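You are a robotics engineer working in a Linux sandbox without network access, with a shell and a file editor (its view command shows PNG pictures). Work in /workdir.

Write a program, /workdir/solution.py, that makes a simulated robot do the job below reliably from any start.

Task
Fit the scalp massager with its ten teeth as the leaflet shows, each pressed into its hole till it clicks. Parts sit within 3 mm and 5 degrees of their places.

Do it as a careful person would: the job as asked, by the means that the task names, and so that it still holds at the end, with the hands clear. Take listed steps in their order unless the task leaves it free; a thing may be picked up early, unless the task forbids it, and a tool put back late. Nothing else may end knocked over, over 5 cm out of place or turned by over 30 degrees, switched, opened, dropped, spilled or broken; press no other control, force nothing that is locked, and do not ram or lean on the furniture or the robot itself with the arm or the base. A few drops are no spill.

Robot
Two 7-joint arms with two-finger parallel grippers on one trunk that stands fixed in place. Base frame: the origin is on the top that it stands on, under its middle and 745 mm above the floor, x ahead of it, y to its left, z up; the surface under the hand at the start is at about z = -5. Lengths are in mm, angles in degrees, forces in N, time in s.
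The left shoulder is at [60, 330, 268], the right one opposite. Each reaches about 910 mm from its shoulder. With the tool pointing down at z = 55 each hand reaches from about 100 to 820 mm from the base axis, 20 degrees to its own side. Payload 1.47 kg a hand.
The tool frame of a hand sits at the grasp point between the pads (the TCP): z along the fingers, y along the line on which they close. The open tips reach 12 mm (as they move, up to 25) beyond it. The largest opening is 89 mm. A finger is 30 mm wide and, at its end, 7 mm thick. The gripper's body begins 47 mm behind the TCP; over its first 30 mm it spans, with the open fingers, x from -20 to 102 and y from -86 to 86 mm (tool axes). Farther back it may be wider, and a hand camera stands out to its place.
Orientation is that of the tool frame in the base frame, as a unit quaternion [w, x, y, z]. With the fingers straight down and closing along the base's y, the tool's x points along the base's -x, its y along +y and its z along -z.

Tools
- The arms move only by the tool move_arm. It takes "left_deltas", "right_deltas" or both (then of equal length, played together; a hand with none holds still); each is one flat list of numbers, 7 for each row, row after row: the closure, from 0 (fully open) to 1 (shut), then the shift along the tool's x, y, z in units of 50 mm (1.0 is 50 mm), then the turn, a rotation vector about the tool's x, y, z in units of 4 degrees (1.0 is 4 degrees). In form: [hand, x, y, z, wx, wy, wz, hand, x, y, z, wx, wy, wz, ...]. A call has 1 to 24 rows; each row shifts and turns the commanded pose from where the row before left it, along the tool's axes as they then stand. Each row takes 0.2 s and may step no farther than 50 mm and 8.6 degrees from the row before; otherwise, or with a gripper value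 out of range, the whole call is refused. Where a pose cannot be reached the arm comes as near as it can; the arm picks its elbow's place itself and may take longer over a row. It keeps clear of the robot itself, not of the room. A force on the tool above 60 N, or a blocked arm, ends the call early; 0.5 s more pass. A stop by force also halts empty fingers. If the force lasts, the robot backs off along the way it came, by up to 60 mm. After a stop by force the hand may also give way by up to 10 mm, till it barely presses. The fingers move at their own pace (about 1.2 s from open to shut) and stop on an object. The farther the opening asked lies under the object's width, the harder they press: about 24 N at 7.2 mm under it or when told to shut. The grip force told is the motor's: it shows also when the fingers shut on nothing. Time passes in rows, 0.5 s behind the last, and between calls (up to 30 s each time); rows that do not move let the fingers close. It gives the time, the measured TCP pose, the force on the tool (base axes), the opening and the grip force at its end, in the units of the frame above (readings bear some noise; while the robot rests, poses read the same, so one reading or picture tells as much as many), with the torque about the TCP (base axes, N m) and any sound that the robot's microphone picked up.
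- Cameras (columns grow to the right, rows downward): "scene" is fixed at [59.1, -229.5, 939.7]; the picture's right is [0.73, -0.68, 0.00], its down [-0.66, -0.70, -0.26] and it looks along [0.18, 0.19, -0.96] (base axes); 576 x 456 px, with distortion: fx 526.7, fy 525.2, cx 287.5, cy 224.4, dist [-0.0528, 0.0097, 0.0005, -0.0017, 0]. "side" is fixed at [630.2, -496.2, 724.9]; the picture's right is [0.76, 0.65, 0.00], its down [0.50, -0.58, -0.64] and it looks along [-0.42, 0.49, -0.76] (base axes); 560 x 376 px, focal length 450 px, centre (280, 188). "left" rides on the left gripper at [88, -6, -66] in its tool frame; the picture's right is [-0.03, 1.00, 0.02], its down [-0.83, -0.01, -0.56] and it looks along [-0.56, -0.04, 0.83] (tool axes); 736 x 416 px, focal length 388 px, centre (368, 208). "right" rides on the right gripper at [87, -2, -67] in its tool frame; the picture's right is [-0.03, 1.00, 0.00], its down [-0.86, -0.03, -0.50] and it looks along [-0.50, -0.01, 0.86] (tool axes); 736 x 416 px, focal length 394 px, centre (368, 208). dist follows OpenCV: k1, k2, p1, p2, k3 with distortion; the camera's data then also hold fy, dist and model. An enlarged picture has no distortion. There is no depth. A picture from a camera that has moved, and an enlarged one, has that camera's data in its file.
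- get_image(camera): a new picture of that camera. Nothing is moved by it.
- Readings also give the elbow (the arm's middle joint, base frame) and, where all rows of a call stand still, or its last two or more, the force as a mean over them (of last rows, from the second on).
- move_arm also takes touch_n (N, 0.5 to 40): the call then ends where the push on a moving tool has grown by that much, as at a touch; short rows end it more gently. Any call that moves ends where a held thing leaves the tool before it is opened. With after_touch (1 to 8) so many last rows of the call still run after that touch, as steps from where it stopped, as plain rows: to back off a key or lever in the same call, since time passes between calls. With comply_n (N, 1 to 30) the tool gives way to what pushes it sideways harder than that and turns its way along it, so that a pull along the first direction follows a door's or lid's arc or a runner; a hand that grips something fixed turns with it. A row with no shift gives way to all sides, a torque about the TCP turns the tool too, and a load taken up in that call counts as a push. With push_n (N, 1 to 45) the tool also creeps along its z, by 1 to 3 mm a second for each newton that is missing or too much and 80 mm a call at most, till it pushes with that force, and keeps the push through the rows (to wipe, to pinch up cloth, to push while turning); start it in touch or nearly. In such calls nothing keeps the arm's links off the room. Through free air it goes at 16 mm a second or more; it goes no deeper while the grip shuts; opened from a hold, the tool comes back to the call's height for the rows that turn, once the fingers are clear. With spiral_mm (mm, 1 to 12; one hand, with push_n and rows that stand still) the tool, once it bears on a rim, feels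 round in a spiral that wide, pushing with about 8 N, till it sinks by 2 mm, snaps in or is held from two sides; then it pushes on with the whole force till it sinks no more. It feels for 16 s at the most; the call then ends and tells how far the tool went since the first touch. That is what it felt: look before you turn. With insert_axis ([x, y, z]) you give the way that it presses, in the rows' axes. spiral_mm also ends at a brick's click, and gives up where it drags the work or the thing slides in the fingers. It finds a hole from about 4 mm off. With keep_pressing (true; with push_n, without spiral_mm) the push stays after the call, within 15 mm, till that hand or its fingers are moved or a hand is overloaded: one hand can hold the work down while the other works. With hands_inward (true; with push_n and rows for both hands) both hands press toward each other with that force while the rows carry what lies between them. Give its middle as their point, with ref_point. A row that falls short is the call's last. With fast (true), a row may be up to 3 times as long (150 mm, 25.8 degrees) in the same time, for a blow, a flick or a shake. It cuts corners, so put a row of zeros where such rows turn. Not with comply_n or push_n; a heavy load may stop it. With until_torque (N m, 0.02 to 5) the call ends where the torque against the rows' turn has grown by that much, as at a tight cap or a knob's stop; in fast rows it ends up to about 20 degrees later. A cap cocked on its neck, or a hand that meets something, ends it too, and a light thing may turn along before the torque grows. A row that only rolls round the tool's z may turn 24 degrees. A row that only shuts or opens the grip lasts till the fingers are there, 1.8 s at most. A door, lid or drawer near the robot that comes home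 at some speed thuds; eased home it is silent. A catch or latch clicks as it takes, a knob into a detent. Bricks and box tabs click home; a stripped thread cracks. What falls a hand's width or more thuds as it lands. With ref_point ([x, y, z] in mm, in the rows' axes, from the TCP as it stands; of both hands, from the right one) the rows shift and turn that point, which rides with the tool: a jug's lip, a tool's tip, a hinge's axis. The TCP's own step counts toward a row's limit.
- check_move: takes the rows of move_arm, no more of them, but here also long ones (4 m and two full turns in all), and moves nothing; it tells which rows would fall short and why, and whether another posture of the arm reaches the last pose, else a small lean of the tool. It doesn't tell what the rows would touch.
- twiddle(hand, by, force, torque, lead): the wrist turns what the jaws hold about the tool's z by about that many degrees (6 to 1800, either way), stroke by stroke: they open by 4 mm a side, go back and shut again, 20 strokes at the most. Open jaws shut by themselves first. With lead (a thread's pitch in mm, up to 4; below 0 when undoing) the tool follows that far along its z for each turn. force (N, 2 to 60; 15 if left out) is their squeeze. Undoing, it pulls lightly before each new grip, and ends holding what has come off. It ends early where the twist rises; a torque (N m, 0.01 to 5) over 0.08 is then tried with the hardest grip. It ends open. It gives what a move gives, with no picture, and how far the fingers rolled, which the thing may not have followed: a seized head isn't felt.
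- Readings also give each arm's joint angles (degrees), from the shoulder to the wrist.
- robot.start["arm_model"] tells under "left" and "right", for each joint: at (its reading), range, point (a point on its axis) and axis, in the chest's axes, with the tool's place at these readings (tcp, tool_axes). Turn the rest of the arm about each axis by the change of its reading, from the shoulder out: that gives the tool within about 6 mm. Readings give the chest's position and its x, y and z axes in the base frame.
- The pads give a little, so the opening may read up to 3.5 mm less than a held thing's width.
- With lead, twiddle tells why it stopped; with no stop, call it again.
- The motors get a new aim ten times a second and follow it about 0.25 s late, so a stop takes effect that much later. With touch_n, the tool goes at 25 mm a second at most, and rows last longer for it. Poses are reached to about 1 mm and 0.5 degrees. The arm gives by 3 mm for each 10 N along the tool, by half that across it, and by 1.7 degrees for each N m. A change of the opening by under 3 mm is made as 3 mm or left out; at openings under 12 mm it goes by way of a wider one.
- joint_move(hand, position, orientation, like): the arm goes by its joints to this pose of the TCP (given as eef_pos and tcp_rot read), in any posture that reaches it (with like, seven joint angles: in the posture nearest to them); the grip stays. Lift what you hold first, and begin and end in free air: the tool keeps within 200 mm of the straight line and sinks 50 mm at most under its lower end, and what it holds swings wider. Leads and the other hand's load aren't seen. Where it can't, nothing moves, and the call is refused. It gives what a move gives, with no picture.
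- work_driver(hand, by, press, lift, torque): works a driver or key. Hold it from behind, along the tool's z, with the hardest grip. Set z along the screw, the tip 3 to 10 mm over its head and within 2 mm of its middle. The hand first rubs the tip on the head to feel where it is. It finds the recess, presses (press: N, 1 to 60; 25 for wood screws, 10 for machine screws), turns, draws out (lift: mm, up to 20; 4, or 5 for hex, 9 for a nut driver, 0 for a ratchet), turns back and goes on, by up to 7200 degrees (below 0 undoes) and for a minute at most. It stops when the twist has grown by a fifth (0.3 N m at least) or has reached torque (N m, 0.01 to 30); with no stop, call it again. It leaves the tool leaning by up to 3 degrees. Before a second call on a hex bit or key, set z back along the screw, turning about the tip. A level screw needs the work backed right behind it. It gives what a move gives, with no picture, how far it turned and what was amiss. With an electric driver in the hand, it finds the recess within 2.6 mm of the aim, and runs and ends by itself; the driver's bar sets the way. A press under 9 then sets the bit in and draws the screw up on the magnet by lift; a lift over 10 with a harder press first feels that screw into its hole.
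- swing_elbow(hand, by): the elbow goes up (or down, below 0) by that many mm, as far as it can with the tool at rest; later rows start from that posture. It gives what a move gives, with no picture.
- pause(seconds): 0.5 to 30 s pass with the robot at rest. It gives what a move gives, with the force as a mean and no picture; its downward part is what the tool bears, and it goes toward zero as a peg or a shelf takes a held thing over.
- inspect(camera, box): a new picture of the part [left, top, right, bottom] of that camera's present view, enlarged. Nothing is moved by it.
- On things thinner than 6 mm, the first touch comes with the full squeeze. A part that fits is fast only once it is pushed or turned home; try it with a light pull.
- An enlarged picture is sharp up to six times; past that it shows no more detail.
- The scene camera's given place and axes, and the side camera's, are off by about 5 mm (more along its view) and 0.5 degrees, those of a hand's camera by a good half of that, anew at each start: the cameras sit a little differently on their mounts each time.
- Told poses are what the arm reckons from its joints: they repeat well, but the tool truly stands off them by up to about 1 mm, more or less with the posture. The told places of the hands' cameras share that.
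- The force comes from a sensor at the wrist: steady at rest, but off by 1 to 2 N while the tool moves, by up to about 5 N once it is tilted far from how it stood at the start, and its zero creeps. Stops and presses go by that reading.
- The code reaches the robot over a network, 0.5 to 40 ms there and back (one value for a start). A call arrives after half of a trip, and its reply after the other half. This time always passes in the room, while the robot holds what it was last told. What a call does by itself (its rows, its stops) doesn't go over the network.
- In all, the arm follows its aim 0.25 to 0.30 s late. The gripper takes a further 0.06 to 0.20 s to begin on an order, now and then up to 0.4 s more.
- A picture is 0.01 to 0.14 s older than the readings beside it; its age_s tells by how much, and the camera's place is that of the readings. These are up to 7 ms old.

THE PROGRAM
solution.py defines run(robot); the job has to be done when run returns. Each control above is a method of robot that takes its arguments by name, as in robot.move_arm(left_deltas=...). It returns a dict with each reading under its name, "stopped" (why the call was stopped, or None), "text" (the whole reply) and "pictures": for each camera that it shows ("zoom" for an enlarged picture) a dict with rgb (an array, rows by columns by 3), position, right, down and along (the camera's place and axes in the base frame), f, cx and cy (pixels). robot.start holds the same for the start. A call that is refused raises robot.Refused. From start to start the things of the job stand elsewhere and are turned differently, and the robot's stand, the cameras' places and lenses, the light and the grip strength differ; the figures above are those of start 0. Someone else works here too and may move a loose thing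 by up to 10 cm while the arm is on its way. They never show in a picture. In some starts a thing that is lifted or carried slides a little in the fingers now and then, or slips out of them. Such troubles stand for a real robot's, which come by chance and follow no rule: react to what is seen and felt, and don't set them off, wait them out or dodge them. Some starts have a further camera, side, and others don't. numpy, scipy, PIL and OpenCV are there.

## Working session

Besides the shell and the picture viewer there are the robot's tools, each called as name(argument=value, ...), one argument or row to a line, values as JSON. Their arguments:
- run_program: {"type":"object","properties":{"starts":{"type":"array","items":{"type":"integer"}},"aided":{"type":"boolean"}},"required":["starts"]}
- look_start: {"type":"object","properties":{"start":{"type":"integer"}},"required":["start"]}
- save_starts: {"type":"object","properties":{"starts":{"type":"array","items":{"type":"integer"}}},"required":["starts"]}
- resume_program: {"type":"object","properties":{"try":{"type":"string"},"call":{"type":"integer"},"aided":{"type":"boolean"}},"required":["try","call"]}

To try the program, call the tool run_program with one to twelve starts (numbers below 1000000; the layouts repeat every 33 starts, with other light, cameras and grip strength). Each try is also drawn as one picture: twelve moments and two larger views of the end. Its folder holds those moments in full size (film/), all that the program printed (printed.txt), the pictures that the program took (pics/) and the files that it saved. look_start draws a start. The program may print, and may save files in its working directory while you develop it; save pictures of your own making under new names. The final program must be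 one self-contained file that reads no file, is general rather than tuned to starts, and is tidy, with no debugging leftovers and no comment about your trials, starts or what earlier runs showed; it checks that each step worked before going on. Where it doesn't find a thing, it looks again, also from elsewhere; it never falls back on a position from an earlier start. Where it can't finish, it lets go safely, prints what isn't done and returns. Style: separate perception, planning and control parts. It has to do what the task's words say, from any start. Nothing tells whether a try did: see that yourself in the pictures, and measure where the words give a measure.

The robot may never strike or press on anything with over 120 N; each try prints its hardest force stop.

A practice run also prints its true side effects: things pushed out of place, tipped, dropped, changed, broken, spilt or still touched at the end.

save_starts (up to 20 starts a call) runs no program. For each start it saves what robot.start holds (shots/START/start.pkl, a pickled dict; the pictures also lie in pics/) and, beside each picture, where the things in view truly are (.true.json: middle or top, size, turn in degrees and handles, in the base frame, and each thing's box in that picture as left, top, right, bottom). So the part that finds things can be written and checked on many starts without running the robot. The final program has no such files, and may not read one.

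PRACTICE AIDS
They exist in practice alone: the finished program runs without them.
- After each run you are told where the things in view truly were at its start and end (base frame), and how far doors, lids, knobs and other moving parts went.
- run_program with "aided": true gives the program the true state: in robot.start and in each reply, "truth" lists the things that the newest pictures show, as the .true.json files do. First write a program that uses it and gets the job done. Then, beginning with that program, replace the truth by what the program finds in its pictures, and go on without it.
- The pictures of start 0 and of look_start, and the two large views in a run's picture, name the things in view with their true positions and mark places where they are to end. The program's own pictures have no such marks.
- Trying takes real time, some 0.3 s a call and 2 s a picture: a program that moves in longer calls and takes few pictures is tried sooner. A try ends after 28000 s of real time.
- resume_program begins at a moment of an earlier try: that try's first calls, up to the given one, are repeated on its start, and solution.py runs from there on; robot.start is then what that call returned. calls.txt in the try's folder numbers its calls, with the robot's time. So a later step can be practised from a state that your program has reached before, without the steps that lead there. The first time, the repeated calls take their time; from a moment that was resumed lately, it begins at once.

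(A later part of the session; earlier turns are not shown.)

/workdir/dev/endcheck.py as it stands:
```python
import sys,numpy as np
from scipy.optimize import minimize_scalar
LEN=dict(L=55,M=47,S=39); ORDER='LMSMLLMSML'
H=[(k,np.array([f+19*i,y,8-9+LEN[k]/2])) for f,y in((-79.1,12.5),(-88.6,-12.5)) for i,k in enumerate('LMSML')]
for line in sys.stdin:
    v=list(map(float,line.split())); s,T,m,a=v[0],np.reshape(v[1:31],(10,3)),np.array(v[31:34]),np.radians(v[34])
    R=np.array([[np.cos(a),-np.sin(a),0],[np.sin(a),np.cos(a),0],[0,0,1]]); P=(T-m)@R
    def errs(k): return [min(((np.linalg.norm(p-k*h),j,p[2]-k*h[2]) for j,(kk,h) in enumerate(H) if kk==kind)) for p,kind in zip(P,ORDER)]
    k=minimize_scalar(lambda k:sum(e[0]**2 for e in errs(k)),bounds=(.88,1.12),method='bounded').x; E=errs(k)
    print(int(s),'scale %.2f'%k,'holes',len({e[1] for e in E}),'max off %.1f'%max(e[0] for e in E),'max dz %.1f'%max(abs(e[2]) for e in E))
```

run_program(
  starts=[459,460,461,462,463,464,465,466,467,468],
)

```text
start 459: the program ran to its end; ended at 710 s after 477 calls; force stops 0; side effects: none; picture: runs/048_start459/film.png
truly, at the start (base frame, mm): long wooden tooth middle [359.0, 346.0, 38.0], turned 31.0 degrees; medium wooden tooth middle [328.0, 384.0, 34.0], turned 165.0 degrees; short wooden tooth middle [284.0, 416.0, 4.0], turned 69.0 degrees; medium wooden tooth middle [351.0, -51.0, 34.0], turned 56.0 degrees; long wooden tooth middle [251.0, -47.0, 38.0], turned -140.0 degrees; long wooden tooth middle [378.0, 391.0, 38.0], turned 178.0 degrees; medium wooden tooth middle [274.0, -90.0, 34.0], turned -35.0 degrees; short wooden tooth middle [333.0, 307.0, 4.0], turned 173.0 degrees; medium wooden tooth middle [325.0, -92.0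, 34.0], turned -2.0 degrees; long wooden tooth middle [301.0, -49.0, 38.0], turned -93.0 degrees; leaflet middle [533.0, 48.0, 129.0], turned -86.0 degrees; tooth rack middle [331.0, 363.0, 9.0], turned -82.0 degrees; tooth rack middle [300.0, -70.0, 9.0], turned -92.0 degrees; wooden massager back middle [310.0, 127.0, 12.0], turned -97.0 degrees; green rubber mat middle [310.0, 126.0, 1.0], turned -97.0 degrees; muslin middle [384.0, 639.0, 20.0], its own corners [[456.0, 575.0, 0.0], [445.0, 690.0, 1.0], [341.0, 697.0, 0.0], [335.0, 519.0, 0.0]], 21% lying open
truly, at the end (base frame, mm): long wooden tooth middle [298.0, 140.0, 40.0], turned -66.0 degrees; medium wooden tooth middle [300.0, 160.0, 35.0], turned 113.0 degrees; short wooden tooth middle [327.0, 167.0, 31.0], turned -140.0 degrees; medium wooden tooth middle [330.0, 187.0, 35.0], turned 124.0 degrees; long wooden tooth middle [307.0, 219.0, 40.0], turned -115.0 degrees; long wooden tooth middle [323.0, 128.0, 40.0], turned -51.0 degrees; medium wooden tooth middle [305.0, 200.0, 35.0], turned -43.0 degrees; short wooden tooth middle [303.0, 180.0, 31.0], turned -36.0 degrees; medium wooden tooth middle [325.0, 147.0, 35.0], turned 157.0 degrees; long wooden tooth middle [332.0, 207.0, 40.0], turned -54.0 degrees; wooden massager back middle [309.0, 125.0, 12.0], turned -97.0 degrees; green rubber mat middle [310.0, 126.0, 1.0], turned -97.0 degrees; leaflet middle [533.0, 48.0, 129.0], turned -86.0 degrees; tooth rack middle [300.0, -70.0, 9.0], turned -92.0 degrees; tooth rack middle [331.0, 363.0, 9.0], turned -82.0 degrees
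At hole 3 of the near row: the loose tooth is not where it was.
At hole 3 of the near row: the left arm was stopped on its way (stopped in row 22 (left hand): the held thing left the tool; the commanded pose is now the measured one).
At hole 3 of the near row: the tooth slipped out of the fingers.
At hole 5 of the far row: the left arm was stopped on its way (stopped in row 5 (left hand): the held thing left the tool; the commanded pose is now the measured one).
At hole 5 of the far row: the tooth slipped out of the fingers.
All ten teeth have clicked home.

start 460: the program ran to its end; ended at 626 s after 451 calls; force stops 0; side effects: none; picture: runs/048_start460/film.png
truly, at the start (base frame, mm): long wooden tooth middle [208.0, 149.0, 33.0], turned -111.0 degrees; medium wooden tooth middle [292.0, -275.0, 30.0], turned -30.0 degrees; short wooden tooth middle [330.0, -297.0, 26.0], turned 168.0 degrees; medium wooden tooth middle [279.0, 123.0, 30.0], turned 160.0 degrees; long wooden tooth middle [251.0, 156.0, 33.0], turned 157.0 degrees; long wooden tooth middle [369.0, -275.0, 33.0], turned 160.0 degrees; medium wooden tooth middle [295.0, 163.0, 30.0], turned 78.0 degrees; short wooden tooth middle [187.0, 97.0, 3.0], turned -33.0 degrees; medium wooden tooth middle [331.0, -254.0, 30.0], turned 59.0 degrees; long wooden tooth middle [370.0, -232.0, 33.0], turned 97.0 degrees; leaflet middle [483.0, 109.0, 128.0], turned -75.0 degrees; tooth rack middle [254.0, 138.0, 8.0], turned -81.0 degrees; tooth rack middle [340.0, -270.0, 8.0], turned -61.0 degrees; wooden massager back middle [302.0, -55.0, 10.0], turned -82.0 degrees; green rubber mat middle [302.0, -56.0, 1.0], turned -82.0 degrees; muslin middle [222.0, 422.0, 20.0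], its own corners [[310.0, 383.0, -1.0], [264.0, 489.0, 0.0], [163.0, 464.0, -1.0], [212.0, 293.0, -1.0]], 21% lying open
truly, at the end (base frame, mm): long wooden tooth middle [296.0, -45.0, 35.0], turned -133.0 degrees; medium wooden tooth middle [294.0, -28.0, 31.0], turned -159.0 degrees; short wooden tooth middle [292.0, -10.0, 27.0], turned -126.0 degrees; medium wooden tooth middle [314.0, 1.0, 31.0], turned -41.0 degrees; long wooden tooth middle [288.0, 24.0, 35.0], turned -76.0 degrees; long wooden tooth middle [320.0, -51.0, 35.0], turned 121.0 degrees; medium wooden tooth middle [318.0, -34.0, 31.0], turned 10.0 degrees; short wooden tooth middle [316.0, -16.0, 27.0], turned 156.0 degrees; medium wooden tooth middle [290.0, 7.0, 31.0], turned -173.0 degrees; long wooden tooth middle [312.0, 18.0, 35.0], turned 135.0 degrees; wooden massager back middle [309.0, -56.0, 10.0], turned -83.0 degrees; green rubber mat middle [302.0, -56.0, 1.0], turned -82.0 degrees; leaflet middle [483.0, 109.0, 128.0], turned -75.0 degrees; tooth rack middle [254.0, 138.0, 8.0], turned -81.0 degrees; tooth rack middle [340.0, -270.0, 8.0], turned -61.0 degrees; orange rice basket middle [19.0, 518.0, 20.0], turned -58.0 degrees
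At hole 2 of the near row: the right arm was stopped on its way (stopped in row 12 (right hand): the held thing left the tool; the commanded pose is now the measured one).
At hole 2 of the near row: the tooth slipped out of the fingers.
All ten teeth have clicked home.

start 461: the program ran to its end; ended at 574 s after 431 calls; force stops 0; side effects: none; picture: runs/048_start461/film.png
truly, at the start (base frame, mm): long wooden tooth middle [226.0, -345.0, 35.0], turned 88.0 degrees; medium wooden tooth middle [276.0, -336.0, 31.0], turned 117.0 degrees; short wooden tooth middle [150.0, 78.0, 0.0], turned 16.0 degrees; medium wooden tooth middle [261.0, 23.0, 31.0], turned -3.0 degrees; long wooden tooth middle [208.0, -391.0, 35.0], turned -122.0 degrees; long wooden tooth middle [258.0, -383.0, 35.0], turned -116.0 degrees; medium wooden tooth middle [162.0, 0.0, 31.0], turned -42.0 degrees; short wooden tooth middle [227.0, 59.0, 27.0], turned -176.0 degrees; medium wooden tooth middle [212.0, 11.0, 31.0], turned -97.0 degrees; long wooden tooth middle [177.0, 47.0, 35.0], turned -138.0 degrees; leaflet middle [479.0, -87.0, 134.0], turned -72.0 degrees; wooden massager back middle [228.0, -162.0, 7.0], turned -85.0 degrees; green rubber mat middle [228.0, -163.0, -3.0], turned -85.0 degrees; tooth rack middle [207.0, 32.0, 5.0], turned 103.0 degrees
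truly, at the end (base frame, mm): long wooden tooth middle [207.0, -68.0, 36.0], turned -176.0 degrees; medium wooden tooth middle [212.0, -129.0, 32.0], turned -149.0 degrees; short wooden tooth middle [237.0, -116.0, 27.0], turned -23.0 degrees; medium wooden tooth middle [236.0, -96.0, 32.0], turned 92.0 degrees; long wooden tooth middle [214.0, -149.0, 36.0], turned 2.0 degrees; long wooden tooth middle [241.0, -157.0, 36.0], turned -6.0 degrees; medium wooden tooth middle [208.0, -88.0, 32.0], turned -21.0 degrees; short wooden tooth middle [210.0, -109.0, 27.0], turned 159.0 degrees; medium wooden tooth middle [239.0, -136.0, 32.0], turned -153.0 degrees; long wooden tooth middle [234.0, -76.0, 36.0], turned 1.0 degrees; wooden massager back middle [228.0, -161.0, 8.0], turned -85.0 degrees; green rubber mat middle [228.0, -163.0, -3.0], turned -85.0 degrees; tooth rack middle [207.0, 32.0, 5.0], turned 103.0 degrees; leaflet middle [479.0, -87.0, 134.0], turned -72.0 degrees; tooth rack middle [255.0, -362.0, 5.0], turned 100.0 degrees
All ten teeth have clicked home.

start 462: the program ran to its end; ended at 584 s after 430 calls; force stops 0; side effects: none; picture: runs/048_start462/film.png
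truly, at the start (base frame, mm): long wooden tooth middle [328.0, -315.0, 33.0], turned 98.0 degrees; medium wooden tooth middle [231.0, -302.0, 29.0], turned -104.0 degrees; short wooden tooth middle [188.0, 68.0, 0.0], turned 176.0 degrees; medium wooden tooth middle [317.0, 120.0, 29.0], turned -27.0 degrees; long wooden tooth middle [268.0, 116.0, 33.0], turned -114.0 degrees; long wooden tooth middle [298.0, -352.0, 33.0], turned 164.0 degrees; medium wooden tooth middle [296.0, 78.0, 29.0], turned 138.0 degrees; short wooden tooth middle [362.0, 78.0, 0.0], turned -180.0 degrees; medium wooden tooth middle [280.0, -308.0, 29.0], turned -13.0 degrees; long wooden tooth middle [250.0, -345.0, 33.0], turned -121.0 degrees; leaflet middle [541.0, -190.0, 121.0], turned -99.0 degrees; tooth rack middle [270.0, 96.0, 4.0], turned -85.0 degrees; wooden massager back middle [311.0, -116.0, 7.0], turned -91.0 degrees; green rubber mat middle [311.0, -117.0, -3.0], turned -91.0 degrees; tooth rack middle [277.0, -328.0, 4.0], turned -98.0 degrees; muslin middle [270.0, 385.0, 16.0], its own corners [[353.0, 337.0, -5.0], [319.0, 447.0, -4.0], [216.0, 433.0, -5.0], [246.0, 257.0, -5.0]], 21% lying open
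truly, at the end (base frame, mm): long wooden tooth middle [324.0, -111.0, 34.0], turned 9.0 degrees; medium wooden tooth middle [300.0, -82.0, 30.0], turned -46.0 degrees; short wooden tooth middle [300.0, -63.0, 26.0], turned 45.0 degrees; medium wooden tooth middle [326.0, -54.0, 30.0], turned 47.0 degrees; long wooden tooth middle [327.0, -34.0, 34.0], turned 80.0 degrees; long wooden tooth middle [301.0, -24.0, 34.0], turned -107.0 degrees; medium wooden tooth middle [325.0, -92.0, 30.0], turned 106.0 degrees; short wooden tooth middle [325.0, -73.0, 26.0], turned 164.0 degrees; medium wooden tooth middle [301.0, -43.0, 30.0], turned 59.0 degrees; long wooden tooth middle [299.0, -101.0, 34.0], turned -33.0 degrees; wooden massager back middle [312.0, -115.0, 7.0], turned -92.0 degrees; green rubber mat middle [311.0, -117.0, -3.0], turned -91.0 degrees; tooth rack middle [271.0, 94.0, 4.0], turned -85.0 degrees; leaflet middle [541.0, -190.0, 121.0], turned -99.0 degrees; tooth rack middle [277.0, -328.0, 4.0], turned -98.0 degrees; muslin middle [270.0, 385.0, 16.0], its own corners [[353.0, 337.0, -5.0], [319.0, 447.0, -4.0], [216.0, 433.0, -5.0], [246.0, 257.0, -5.0]], 21% lying open
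At hole 3 of the near row: the fingers did not get the loose tooth.
All ten teeth have clicked home.

start 463: the program ran to its end; ended at 650 s after 437 calls; force stops 0; side effects: none; picture: runs/048_start463/film.png
truly, at the start (base frame, mm): long wooden tooth middle [303.0, 186.0, 28.0], turned 44.0 degrees; medium wooden tooth middle [30.0, -206.0, 24.0], turned 23.0 degrees; short wooden tooth middle [228.0, 201.0, -3.0], turned -93.0 degrees; medium wooden tooth middle [346.0, 169.0, 24.0], turned 150.0 degrees; long wooden tooth middle [69.0, -184.0, 28.0], turned 94.0 degrees; long wooden tooth middle [28.0, -161.0, 28.0], turned 111.0 degrees; medium wooden tooth middle [70.0, -228.0, 24.0], turned 65.0 degrees; short wooden tooth middle [204.0, 158.0, -3.0], turned -38.0 degrees; medium wooden tooth middle [310.0, 141.0, 24.0], turned 14.0 degrees; long wooden tooth middle [109.0, -206.0, 28.0], turned -80.0 degrees; leaflet middle [416.0, -107.0, 127.0], turned -105.0 degrees; muslin middle [465.0, 391.0, 13.0], its own corners [[501.0, 303.0, -7.0], [541.0, 411.0, -6.0], [450.0, 462.0, -7.0], [368.0, 304.0, -7.0]], 21% lying open; small steel beaker middle [414.0, 541.0, 20.0], turned -122.0 degrees; tooth rack middle [296.0, 168.0, 1.0], turned -111.0 degrees; teal soaking cup middle [501.0, 621.0, 17.0], turned -100.0 degrees; wooden massager back middle [211.0, -46.0, 4.0], turned -118.0 degrees
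truly, at the end (base frame, mm): long wooden tooth middle [258.0, 17.0, 29.0], turned 137.0 degrees; medium wooden tooth middle [232.0, 21.0, 26.0], turned -19.0 degrees; short wooden tooth middle [224.0, 4.0, 22.0], turned -117.0 degrees; medium wooden tooth middle [249.0, 1.0, 26.0], turned -148.0 degrees; long wooden tooth middle [224.0, -47.0, 29.0], turned 80.0 degrees; long wooden tooth middle [207.0, -28.0, 29.0], turned 130.0 degrees; medium wooden tooth middle [215.0, -12.0, 26.0], turned 38.0 degrees; short wooden tooth middle [241.0, -15.0, 22.0], turned 123.0 degrees; medium wooden tooth middle [232.0, -31.0, 26.0], turned -44.0 degrees; long wooden tooth middle [241.0, 37.0, 29.0], turned -75.0 degrees; wooden massager back middle [212.0, -45.0, 4.0], turned -118.0 degrees; green rubber mat middle [210.0, -46.0, -6.0], turned -118.0 degrees; leaflet middle [416.0, -107.0, 127.0], turned -105.0 degrees; tooth rack middle [296.0, 168.0, 1.0], turned -111.0 degrees; tooth rack middle [59.0, -200.0, 1.0], turned -119.0 degrees; muslin middle [465.0, 391.0, 13.0], its own corners [[501.0, 303.0, -7.0], [541.0, 411.0, -6.0], [450.0, 462.0, -7.0], [368.0, 304.0, -7.0]], 21% lying open
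All ten teeth have clicked home.

start 464: the program ran to its end; ended at 641 s after 437 calls; force stops 0; side effects: none; picture: runs/048_start464/film.png
truly, at the start (base frame, mm): long wooden tooth middle [93.0, -30.0, 30.0], turned 29.0 degrees; medium wooden tooth middle [91.0, -77.0, 26.0], turned -95.0 degrees; short wooden tooth middle [369.0, 326.0, -3.0], turned 73.0 degrees; medium wooden tooth middle [133.0, -57.0, 26.0], turned -175.0 degrees; long wooden tooth middle [348.0, 301.0, 30.0], turned -6.0 degrees; long wooden tooth middle [173.0, -84.0, 30.0], turned 63.0 degrees; medium wooden tooth middle [388.0, 274.0, 26.0], turned -65.0 degrees; short wooden tooth middle [412.0, 211.0, -3.0], turned 47.0 degrees; medium wooden tooth middle [131.0, -104.0, 26.0], turned 157.0 degrees; long wooden tooth middle [345.0, 255.0, 30.0], turned 107.0 degrees; leaflet middle [426.0, -22.0, 125.0], turned -119.0 degrees; wooden massager back middle [252.0, 105.0, 5.0], turned -115.0 degrees; green rubber mat middle [251.0, 104.0, -5.0], turned -115.0 degrees; tooth rack middle [337.0, 285.0, 2.0], turned -125.0 degrees; muslin middle [542.0, 470.0, 14.0], its own corners [[573.0, 379.0, -7.0], [620.0, 485.0, -6.0], [533.0, 542.0, -7.0], [440.0, 390.0, -7.0]], 21% lying open; tooth rack middle [122.0, -74.0, 2.0], turned -124.0 degrees
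truly, at the end (base frame, mm): long wooden tooth middle [245.0, 120.0, 31.0], turned -70.0 degrees; medium wooden tooth middle [253.0, 137.0, 27.0], turned 166.0 degrees; short wooden tooth middle [261.0, 154.0, 23.0], turned 94.0 degrees; medium wooden tooth middle [272.0, 118.0, 27.0], turned 85.0 degrees; long wooden tooth middle [264.0, 101.0, 31.0], turned -122.0 degrees; long wooden tooth middle [277.0, 189.0, 31.0], turned 67.0 degrees; medium wooden tooth middle [288.0, 152.0, 27.0], turned -1.0 degrees; short wooden tooth middle [280.0, 135.0, 23.0], turned 156.0 degrees; medium wooden tooth middle [269.0, 171.0, 27.0], turned 163.0 degrees; long wooden tooth middle [296.0, 170.0, 31.0], turned -173.0 degrees; wooden massager back middle [251.0, 103.0, 5.0], turned -115.0 degrees; green rubber mat middle [251.0, 104.0, -5.0], turned -115.0 degrees; leaflet middle [426.0, -22.0, 125.0], turned -119.0 degrees; tooth rack middle [337.0, 285.0, 2.0], turned -125.0 degrees; tooth rack middle [122.0, -74.0, 2.0], turned -124.0 degrees
All ten teeth have clicked home.

start 465: the program ran to its end; ended at 635 s after 435 calls; force stops 0; side effects: none; picture: runs/048_start465/film.png
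truly, at the start (base frame, mm): long wooden tooth middle [288.0, -304.0, 30.0], turned 136.0 degrees; medium wooden tooth middle [316.0, 76.0, 25.0], turned 62.0 degrees; short wooden tooth middle [191.0, 134.0, -5.0], turned 89.0 degrees; medium wooden tooth middle [315.0, -345.0, 25.0], turned 172.0 degrees; long wooden tooth middle [216.0, 63.0, 30.0], turned -144.0 degrees; long wooden tooth middle [236.0, 108.0, 30.0], turned 87.0 degrees; medium wooden tooth middle [286.0, 114.0, 25.0], turned -107.0 degrees; short wooden tooth middle [184.0, 102.0, -5.0], turned 97.0 degrees; medium wooden tooth middle [266.0, 69.0, 25.0], turned 71.0 degrees; long wooden tooth middle [264.0, -347.0, 30.0], turned 149.0 degrees; leaflet middle [520.0, -18.0, 130.0], turned -67.0 degrees; wooden massager back middle [273.0, -107.0, 3.0], turned -83.0 degrees; green rubber mat middle [274.0, -108.0, -8.0], turned -83.0 degrees; tooth rack middle [314.0, -324.0, 0.0], turned 92.0 degrees; tooth rack middle [264.0, 90.0, 0.0], turned 97.0 degrees; muslin middle [255.0, 383.0, 11.0], its own corners [[339.0, 337.0, -9.0], [302.0, 446.0, -8.0], [199.0, 430.0, -9.0], [233.0, 255.0, -9.0]], 21% lying open
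truly, at the end (base frame, mm): long wooden tooth middle [255.0, -15.0, 30.0], turned -129.0 degrees; medium wooden tooth middle [284.0, -43.0, 26.0], turned 143.0 degrees; short wooden tooth middle [258.0, -55.0, 22.0], turned -115.0 degrees; medium wooden tooth middle [260.0, -75.0, 26.0], turned 115.0 degrees; long wooden tooth middle [282.0, -23.0, 30.0], turned 73.0 degrees; long wooden tooth middle [289.0, -102.0, 30.0], turned 60.0 degrees; medium wooden tooth middle [256.0, -35.0, 26.0], turned -30.0 degrees; short wooden tooth middle [285.0, -63.0, 22.0], turned 171.0 degrees; medium wooden tooth middle [287.0, -82.0, 26.0], turned 17.0 degrees; long wooden tooth middle [262.0, -95.0, 30.0], turned -116.0 degrees; wooden massager back middle [276.0, -107.0, 3.0], turned -85.0 degrees; green rubber mat middle [274.0, -108.0, -8.0], turned -83.0 degrees; tooth rack middle [266.0, 90.0, 0.0], turned 97.0 degrees; leaflet middle [520.0, -18.0, 130.0], turned -67.0 degrees; tooth rack middle [314.0, -324.0, 0.0], turned 92.0 degrees; muslin middle [255.0, 383.0, 11.0], its own corners [[339.0, 337.0, -9.0], [302.0, 446.0, -8.0], [199.0, 430.0, -9.0], [233.0, 255.0, -9.0]], 21% lying open
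All ten teeth have clicked home.

start 466: the program ran to its end; ended at 1008 s after 594 calls; force stops 0; side effects: none; picture: runs/048_start466/film.png
truly, at the start (base frame, mm): long wooden tooth middle [232.0, 310.0, 29.0], turned 83.0 degrees; medium wooden tooth middle [261.0, -87.0, 25.0], turned 15.0 degrees; short wooden tooth middle [211.0, 378.0, -3.0], turned -12.0 degrees; medium wooden tooth middle [270.0, -42.0, 25.0], turned 85.0 degrees; long wooden tooth middle [206.0, 348.0, 29.0], turned 84.0 degrees; long wooden tooth middle [253.0, 351.0, 29.0], turned -95.0 degrees; medium wooden tooth middle [181.0, -74.0, 25.0], turned -7.0 degrees; short wooden tooth middle [278.0, 348.0, -3.0], turned 84.0 degrees; medium wooden tooth middle [217.0, -103.0, 25.0], turned -135.0 degrees; long wooden tooth middle [226.0, -58.0, 29.0], turned 9.0 degrees; leaflet middle [492.0, 99.0, 118.0], turned -75.0 degrees; small steel beaker middle [95.0, 737.0, 19.0], turned -57.0 degrees; muslin middle [218.0, 619.0, 13.0], its own corners [[299.0, 569.0, -7.0], [269.0, 680.0, -6.0], [165.0, 669.0, -7.0], [190.0, 493.0, -7.0]], 21% lying open; tooth rack middle [232.0, -77.0, 2.0], turned -70.0 degrees; orange rice basket middle [0.0, 718.0, 12.0], turned -141.0 degrees; teal soaking cup middle [101.0, 884.0, 16.0], turned -97.0 degrees
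truly, at the end (base frame, mm): long wooden tooth middle [198.0, 216.0, 30.0], turned 12.0 degrees; medium wooden tooth middle [226.0, 152.0, 26.0], turned -72.0 degrees; short wooden tooth middle [200.0, 178.0, 22.0], turned -161.0 degrees; medium wooden tooth middle [224.0, 189.0, 26.0], turned 132.0 degrees; long wooden tooth middle [202.0, 141.0, 30.0], turned -3.0 degrees; long wooden tooth middle [227.0, 133.0, 30.0], turned 177.0 degrees; medium wooden tooth middle [199.0, 197.0, 26.0], turned -126.0 degrees; short wooden tooth middle [225.0, 170.0, 22.0], turned -160.0 degrees; medium wooden tooth middle [201.0, 160.0, 26.0], turned 78.0 degrees; long wooden tooth middle [223.0, 208.0, 30.0], turned 27.0 degrees; wooden massager back middle [215.0, 129.0, 4.0], turned -87.0 degrees; green rubber mat middle [210.0, 128.0, -6.0], turned -86.0 degrees; yellow coarse sieve middle [-113.0, 800.0, 4.0], turned -120.0 degrees; tooth rack middle [207.0, 325.0, 2.0], turned -86.0 degrees; orange rice basket middle [0.0, 718.0, 12.0], turned -141.0 degrees; tooth rack middle [232.0, -77.0, 2.0], turned -70.0 degrees
At hole 3 of the far row: the fingers did not get the loose tooth.
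At hole 3 of the far row: the fingers did not get the loose tooth.
At hole 3 of the far row: the fingers did not get the loose tooth.
All ten teeth have clicked home.

start 467: the program ran to its end; ended at 642 s after 455 calls; force stops 0; side effects: none; picture: runs/048_start467/film.png
truly, at the start (base frame, mm): long wooden tooth middle [272.0, 92.0, 36.0], turned 26.0 degrees; medium wooden tooth middle [319.0, 94.0, 32.0], turned 92.0 degrees; short wooden tooth middle [195.0, 147.0, 3.0], turned -79.0 degrees; medium wooden tooth middle [246.0, 131.0, 32.0], turned -105.0 degrees; long wooden tooth middle [224.0, 90.0, 36.0], turned 5.0 degrees; long wooden tooth middle [317.0, -338.0, 36.0], turned 50.0 degrees; medium wooden tooth middle [276.0, -363.0, 32.0], turned -74.0 degrees; short wooden tooth middle [297.0, 169.0, 3.0], turned -161.0 degrees; medium wooden tooth middle [276.0, -316.0, 32.0], turned -20.0 degrees; long wooden tooth middle [294.0, 133.0, 36.0], turned 172.0 degrees; leaflet middle [501.0, -187.0, 138.0], turned -89.0 degrees; wooden massager back middle [276.0, -80.0, 10.0], turned -85.0 degrees; tooth rack middle [271.0, 112.0, 8.0], turned 92.0 degrees; tooth rack middle [307.0, -321.0, 8.0], turned 121.0 degrees; green rubber mat middle [276.0, -81.0, 0.0], turned -85.0 degrees
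truly, at the end (base frame, mm): long wooden tooth middle [283.0, -1.0, 37.0], turned -131.0 degrees; medium wooden tooth middle [285.0, -19.0, 33.0], turned 40.0 degrees; short wooden tooth middle [261.0, -31.0, 29.0], turned 171.0 degrees; medium wooden tooth middle [289.0, -57.0, 33.0], turned -159.0 degrees; long wooden tooth middle [257.0, 6.0, 37.0], turned 161.0 degrees; long wooden tooth middle [265.0, -69.0, 37.0], turned 24.0 degrees; medium wooden tooth middle [259.0, -13.0, 33.0], turned 22.0 degrees; short wooden tooth middle [287.0, -38.0, 29.0], turned -86.0 degrees; medium wooden tooth middle [263.0, -50.0, 33.0], turned 76.0 degrees; long wooden tooth middle [291.0, -76.0, 37.0], turned 133.0 degrees; wooden massager back middle [279.0, -80.0, 10.0], turned -84.0 degrees; green rubber mat middle [276.0, -81.0, 0.0], turned -85.0 degrees; tooth rack middle [271.0, 111.0, 8.0], turned 93.0 degrees; leaflet middle [501.0, -187.0, 138.0], turned -89.0 degrees; muslin middle [276.0, 411.0, 20.0], its own corners [[358.0, 361.0, -1.0], [326.0, 472.0, 0.0], [222.0, 459.0, -1.0], [250.0, 284.0, -1.0]], 21% lying open; tooth rack middle [307.0, -321.0, 8.0], turned 121.0 degrees
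All ten teeth have clicked home.

start 468: the program ran to its end; ended at 559 s after 411 calls; force stops 0; side effects: none; picture: runs/048_start468/film.png
truly, at the start (base frame, mm): long wooden tooth middle [230.0, 88.0, 33.0], turned -49.0 degrees; medium wooden tooth middle [309.0, -290.0, 29.0], turned 31.0 degrees; short wooden tooth middle [185.0, 61.0, -1.0], turned -62.0 degrees; medium wooden tooth middle [275.0, 107.0, 29.0], turned -73.0 degrees; long wooden tooth middle [192.0, 117.0, 33.0], turned -137.0 degrees; long wooden tooth middle [356.0, -278.0, 33.0], turned 162.0 degrees; medium wooden tooth middle [343.0, -323.0, 29.0], turned -131.0 degrees; short wooden tooth middle [375.0, 68.0, -1.0], turned 154.0 degrees; medium wooden tooth middle [282.0, 155.0, 29.0], turned 143.0 degrees; long wooden tooth middle [237.0, 136.0, 33.0], turned -129.0 degrees; leaflet middle [539.0, -110.0, 125.0], turned -78.0 degrees; tooth rack middle [245.0, 117.0, 4.0], turned -67.0 degrees; wooden massager back middle [267.0, -95.0, 6.0], turned -82.0 degrees; muslin middle [239.0, 395.0, 16.0], its own corners [[324.0, 351.0, -5.0], [285.0, 459.0, -4.0], [182.0, 441.0, -5.0], [220.0, 267.0, -5.0]], 21% lying open; green rubber mat middle [268.0, -96.0, -4.0], turned -82.0 degrees; tooth rack middle [314.0, -310.0, 4.0], turned -76.0 degrees
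truly, at the end (base frame, mm): long wooden tooth middle [281.0, -89.0, 34.0], turned -70.0 degrees; medium wooden tooth middle [252.0, -64.0, 29.0], turned -67.0 degrees; short wooden tooth middle [249.0, -45.0, 25.0], turned 175.0 degrees; medium wooden tooth middle [273.0, -32.0, 29.0], turned 10.0 degrees; long wooden tooth middle [255.0, -83.0, 34.0], turned -158.0 degrees; long wooden tooth middle [271.0, -12.0, 34.0], turned -117.0 degrees; medium wooden tooth middle [247.0, -25.0, 29.0], turned -77.0 degrees; short wooden tooth middle [276.0, -51.0, 25.0], turned -68.0 degrees; medium wooden tooth middle [279.0, -70.0, 29.0], turned 75.0 degrees; long wooden tooth middle [244.0, -6.0, 34.0], turned -4.0 degrees; wooden massager back middle [269.0, -95.0, 6.0], turned -82.0 degrees; green rubber mat middle [268.0, -96.0, -4.0], turned -82.0 degrees; tooth rack middle [245.0, 117.0, 4.0], turned -67.0 degrees; leaflet middle [539.0, -110.0, 125.0], turned -78.0 degrees; tooth rack middle [314.0, -310.0, 4.0], turned -76.0 degrees
All ten teeth have clicked home.
```

```bash
cd /workdir/dev; python endcheck.py <<'E'
459 298 140 40 300 160 35 327 167 31 330 187 35 307 219 40 323 128 40 305 200 35 303 180 31 325 147 35 332 207 40 309 125 12 -97
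460 296 -45 35 294 -28 31 292 -10 27 314 1 31 288 24 35 320 -51 35 318 -34 31 316 -16 27 290 7 31 312 18 35 309 -56 10 -83
461 207 -68 36 212 -129 32 237 -116 27 236 -96 32 214 -149 36 241 -157 36 208 -88 32 210 -109 27 239 -136 32 234 -76 36 228 -161 8 -85
462 324 -111 34 300 -82 30 300 -63 26 326 -54 30 327 -34 34 301 -24 34 325 -92 30 325 -73 26 301 -43 30 299 -101 34 312 -115 7 -92
463 258 17 29 232 21 26 224 4 22 249 1 26 224 -47 29 207 -28 29 215 -12 26 241 -15 22 232 -31 26 241 37 29 212 -45 4 -118
464 245 120 31 253 137 27 261 154 23 272 118 27 264 101 31 277 189 31 288 152 27 280 135 23 269 171 27 296 170 31 251 103 5 -115
465 255 -15 30 284 -43 26 258 -55 22 260 -75 26 282 -23 30 289 -102 30 256 -35 26 285 -63 22 287 -82 26 262 -95 30 276 -107 3 -85
466 198 216 30 226 152 26 200 178 22 224 189 26 202 141 30 227 133 30 199 197 26 225 170 22 201 160 26 223 208 30 215 129 4 -87
467 283 -1 37 285 -19 33 261 -31 29 289 -57 33 257 6 37 265 -69 37 259 -13 33 287 -38 29 263 -50 33 291 -76 37 279 -80 10 -84
468 281 -89 34 252 -64 29 249 -45 25 273 -32 29 255 -83 34 271 -12 34 247 -25 29 276 -51 25 279 -70 29 244 -6 34 269 -95 6 -82
E
cd ..; for p in "slipped out" "did not get" "not where it was" "All ten"; do echo "$p: $(cat runs/04[678]_*/printed.txt | grep -c "$p") times in $(grep -l "$p" runs/04[678]_*/printed.txt | wc -l) tries"; done; cat runs/04[678]_*/printed.txt | grep -v "slipped out\|did not get\|not where it was\|All ten\|left the tool"; md5sum solution.py runs/048_start468/solution.py; grep -nE "note\(|open\(|pickle|truth|imwrite|DEV" solution.py
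```

```text
459 scale 1.06 holes 10 max off 1.4 max dz 0.8
460 scale 0.93 holes 10 max off 0.8 max dz 0.3
461 scale 1.06 holes 10 max off 0.9 max dz 0.7
462 scale 1.03 holes 10 max off 1.6 max dz 0.2
463 scale 0.97 holes 10 max off 1.3 max dz 0.6
464 scale 1.00 holes 10 max off 0.9 max dz 0.5
465 scale 1.05 holes 10 max off 1.0 max dz 0.8
466 scale 0.99 holes 10 max off 0.6 max dz 0.3
467 scale 1.00 holes 10 max off 1.0 max dz 0.6
468 scale 1.04 holes 10 max off 1.2 max dz 0.5
slipped out: 7 times in 6 tries
did not get: 7 times in 4 tries
not where it was: 1 times in 1 tries
All ten: 33 times in 33 tries
1eddb1878263a2e98ef7c8d3ccac56c7  solution.py
1eddb1878263a2e98ef7c8d3ccac56c7  runs/048_start468/solution.py
```

View /workdir/runs/048_start459/film.png

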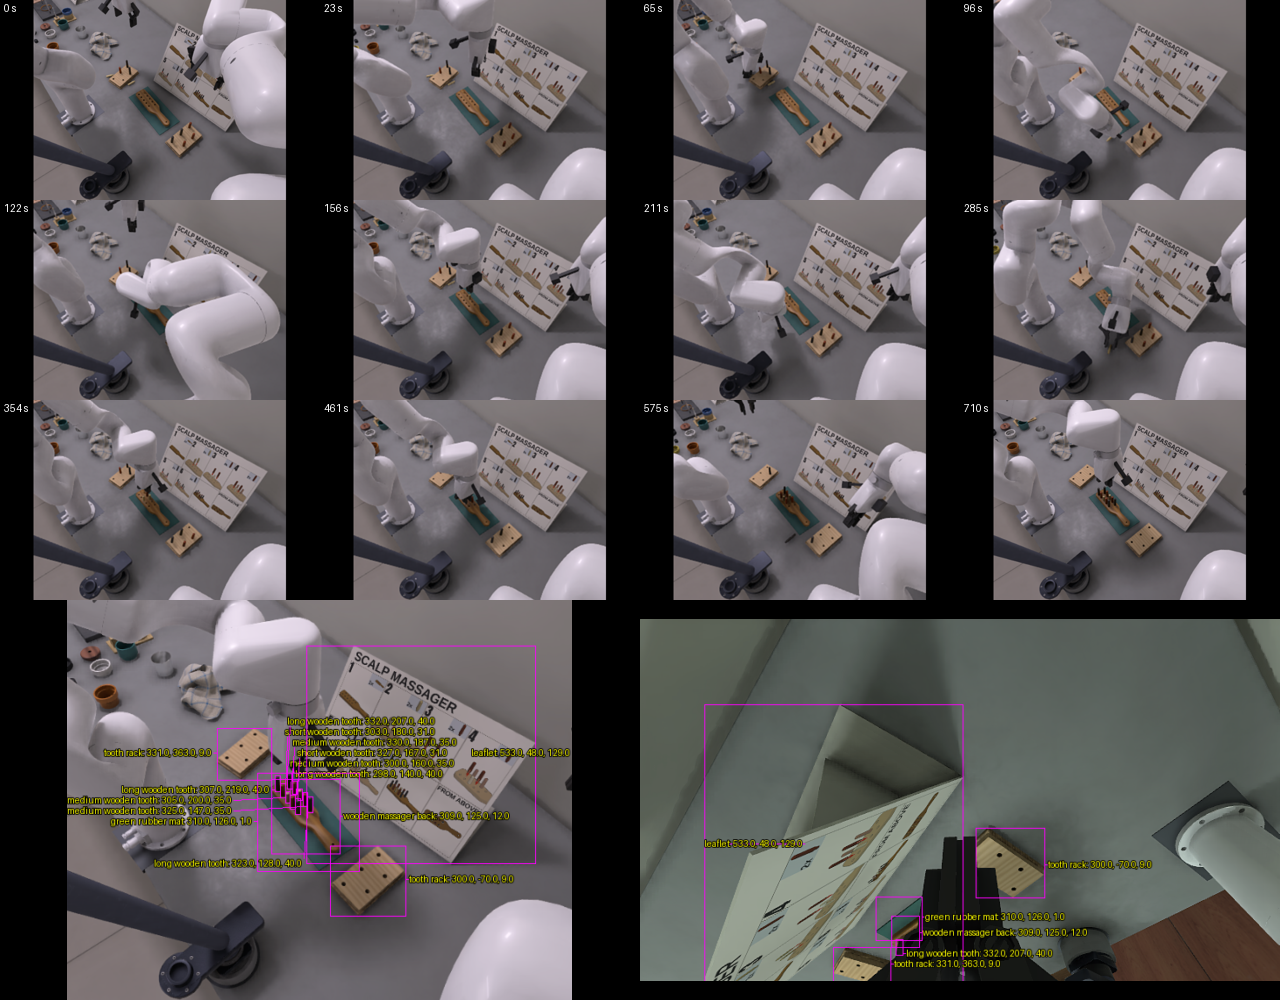

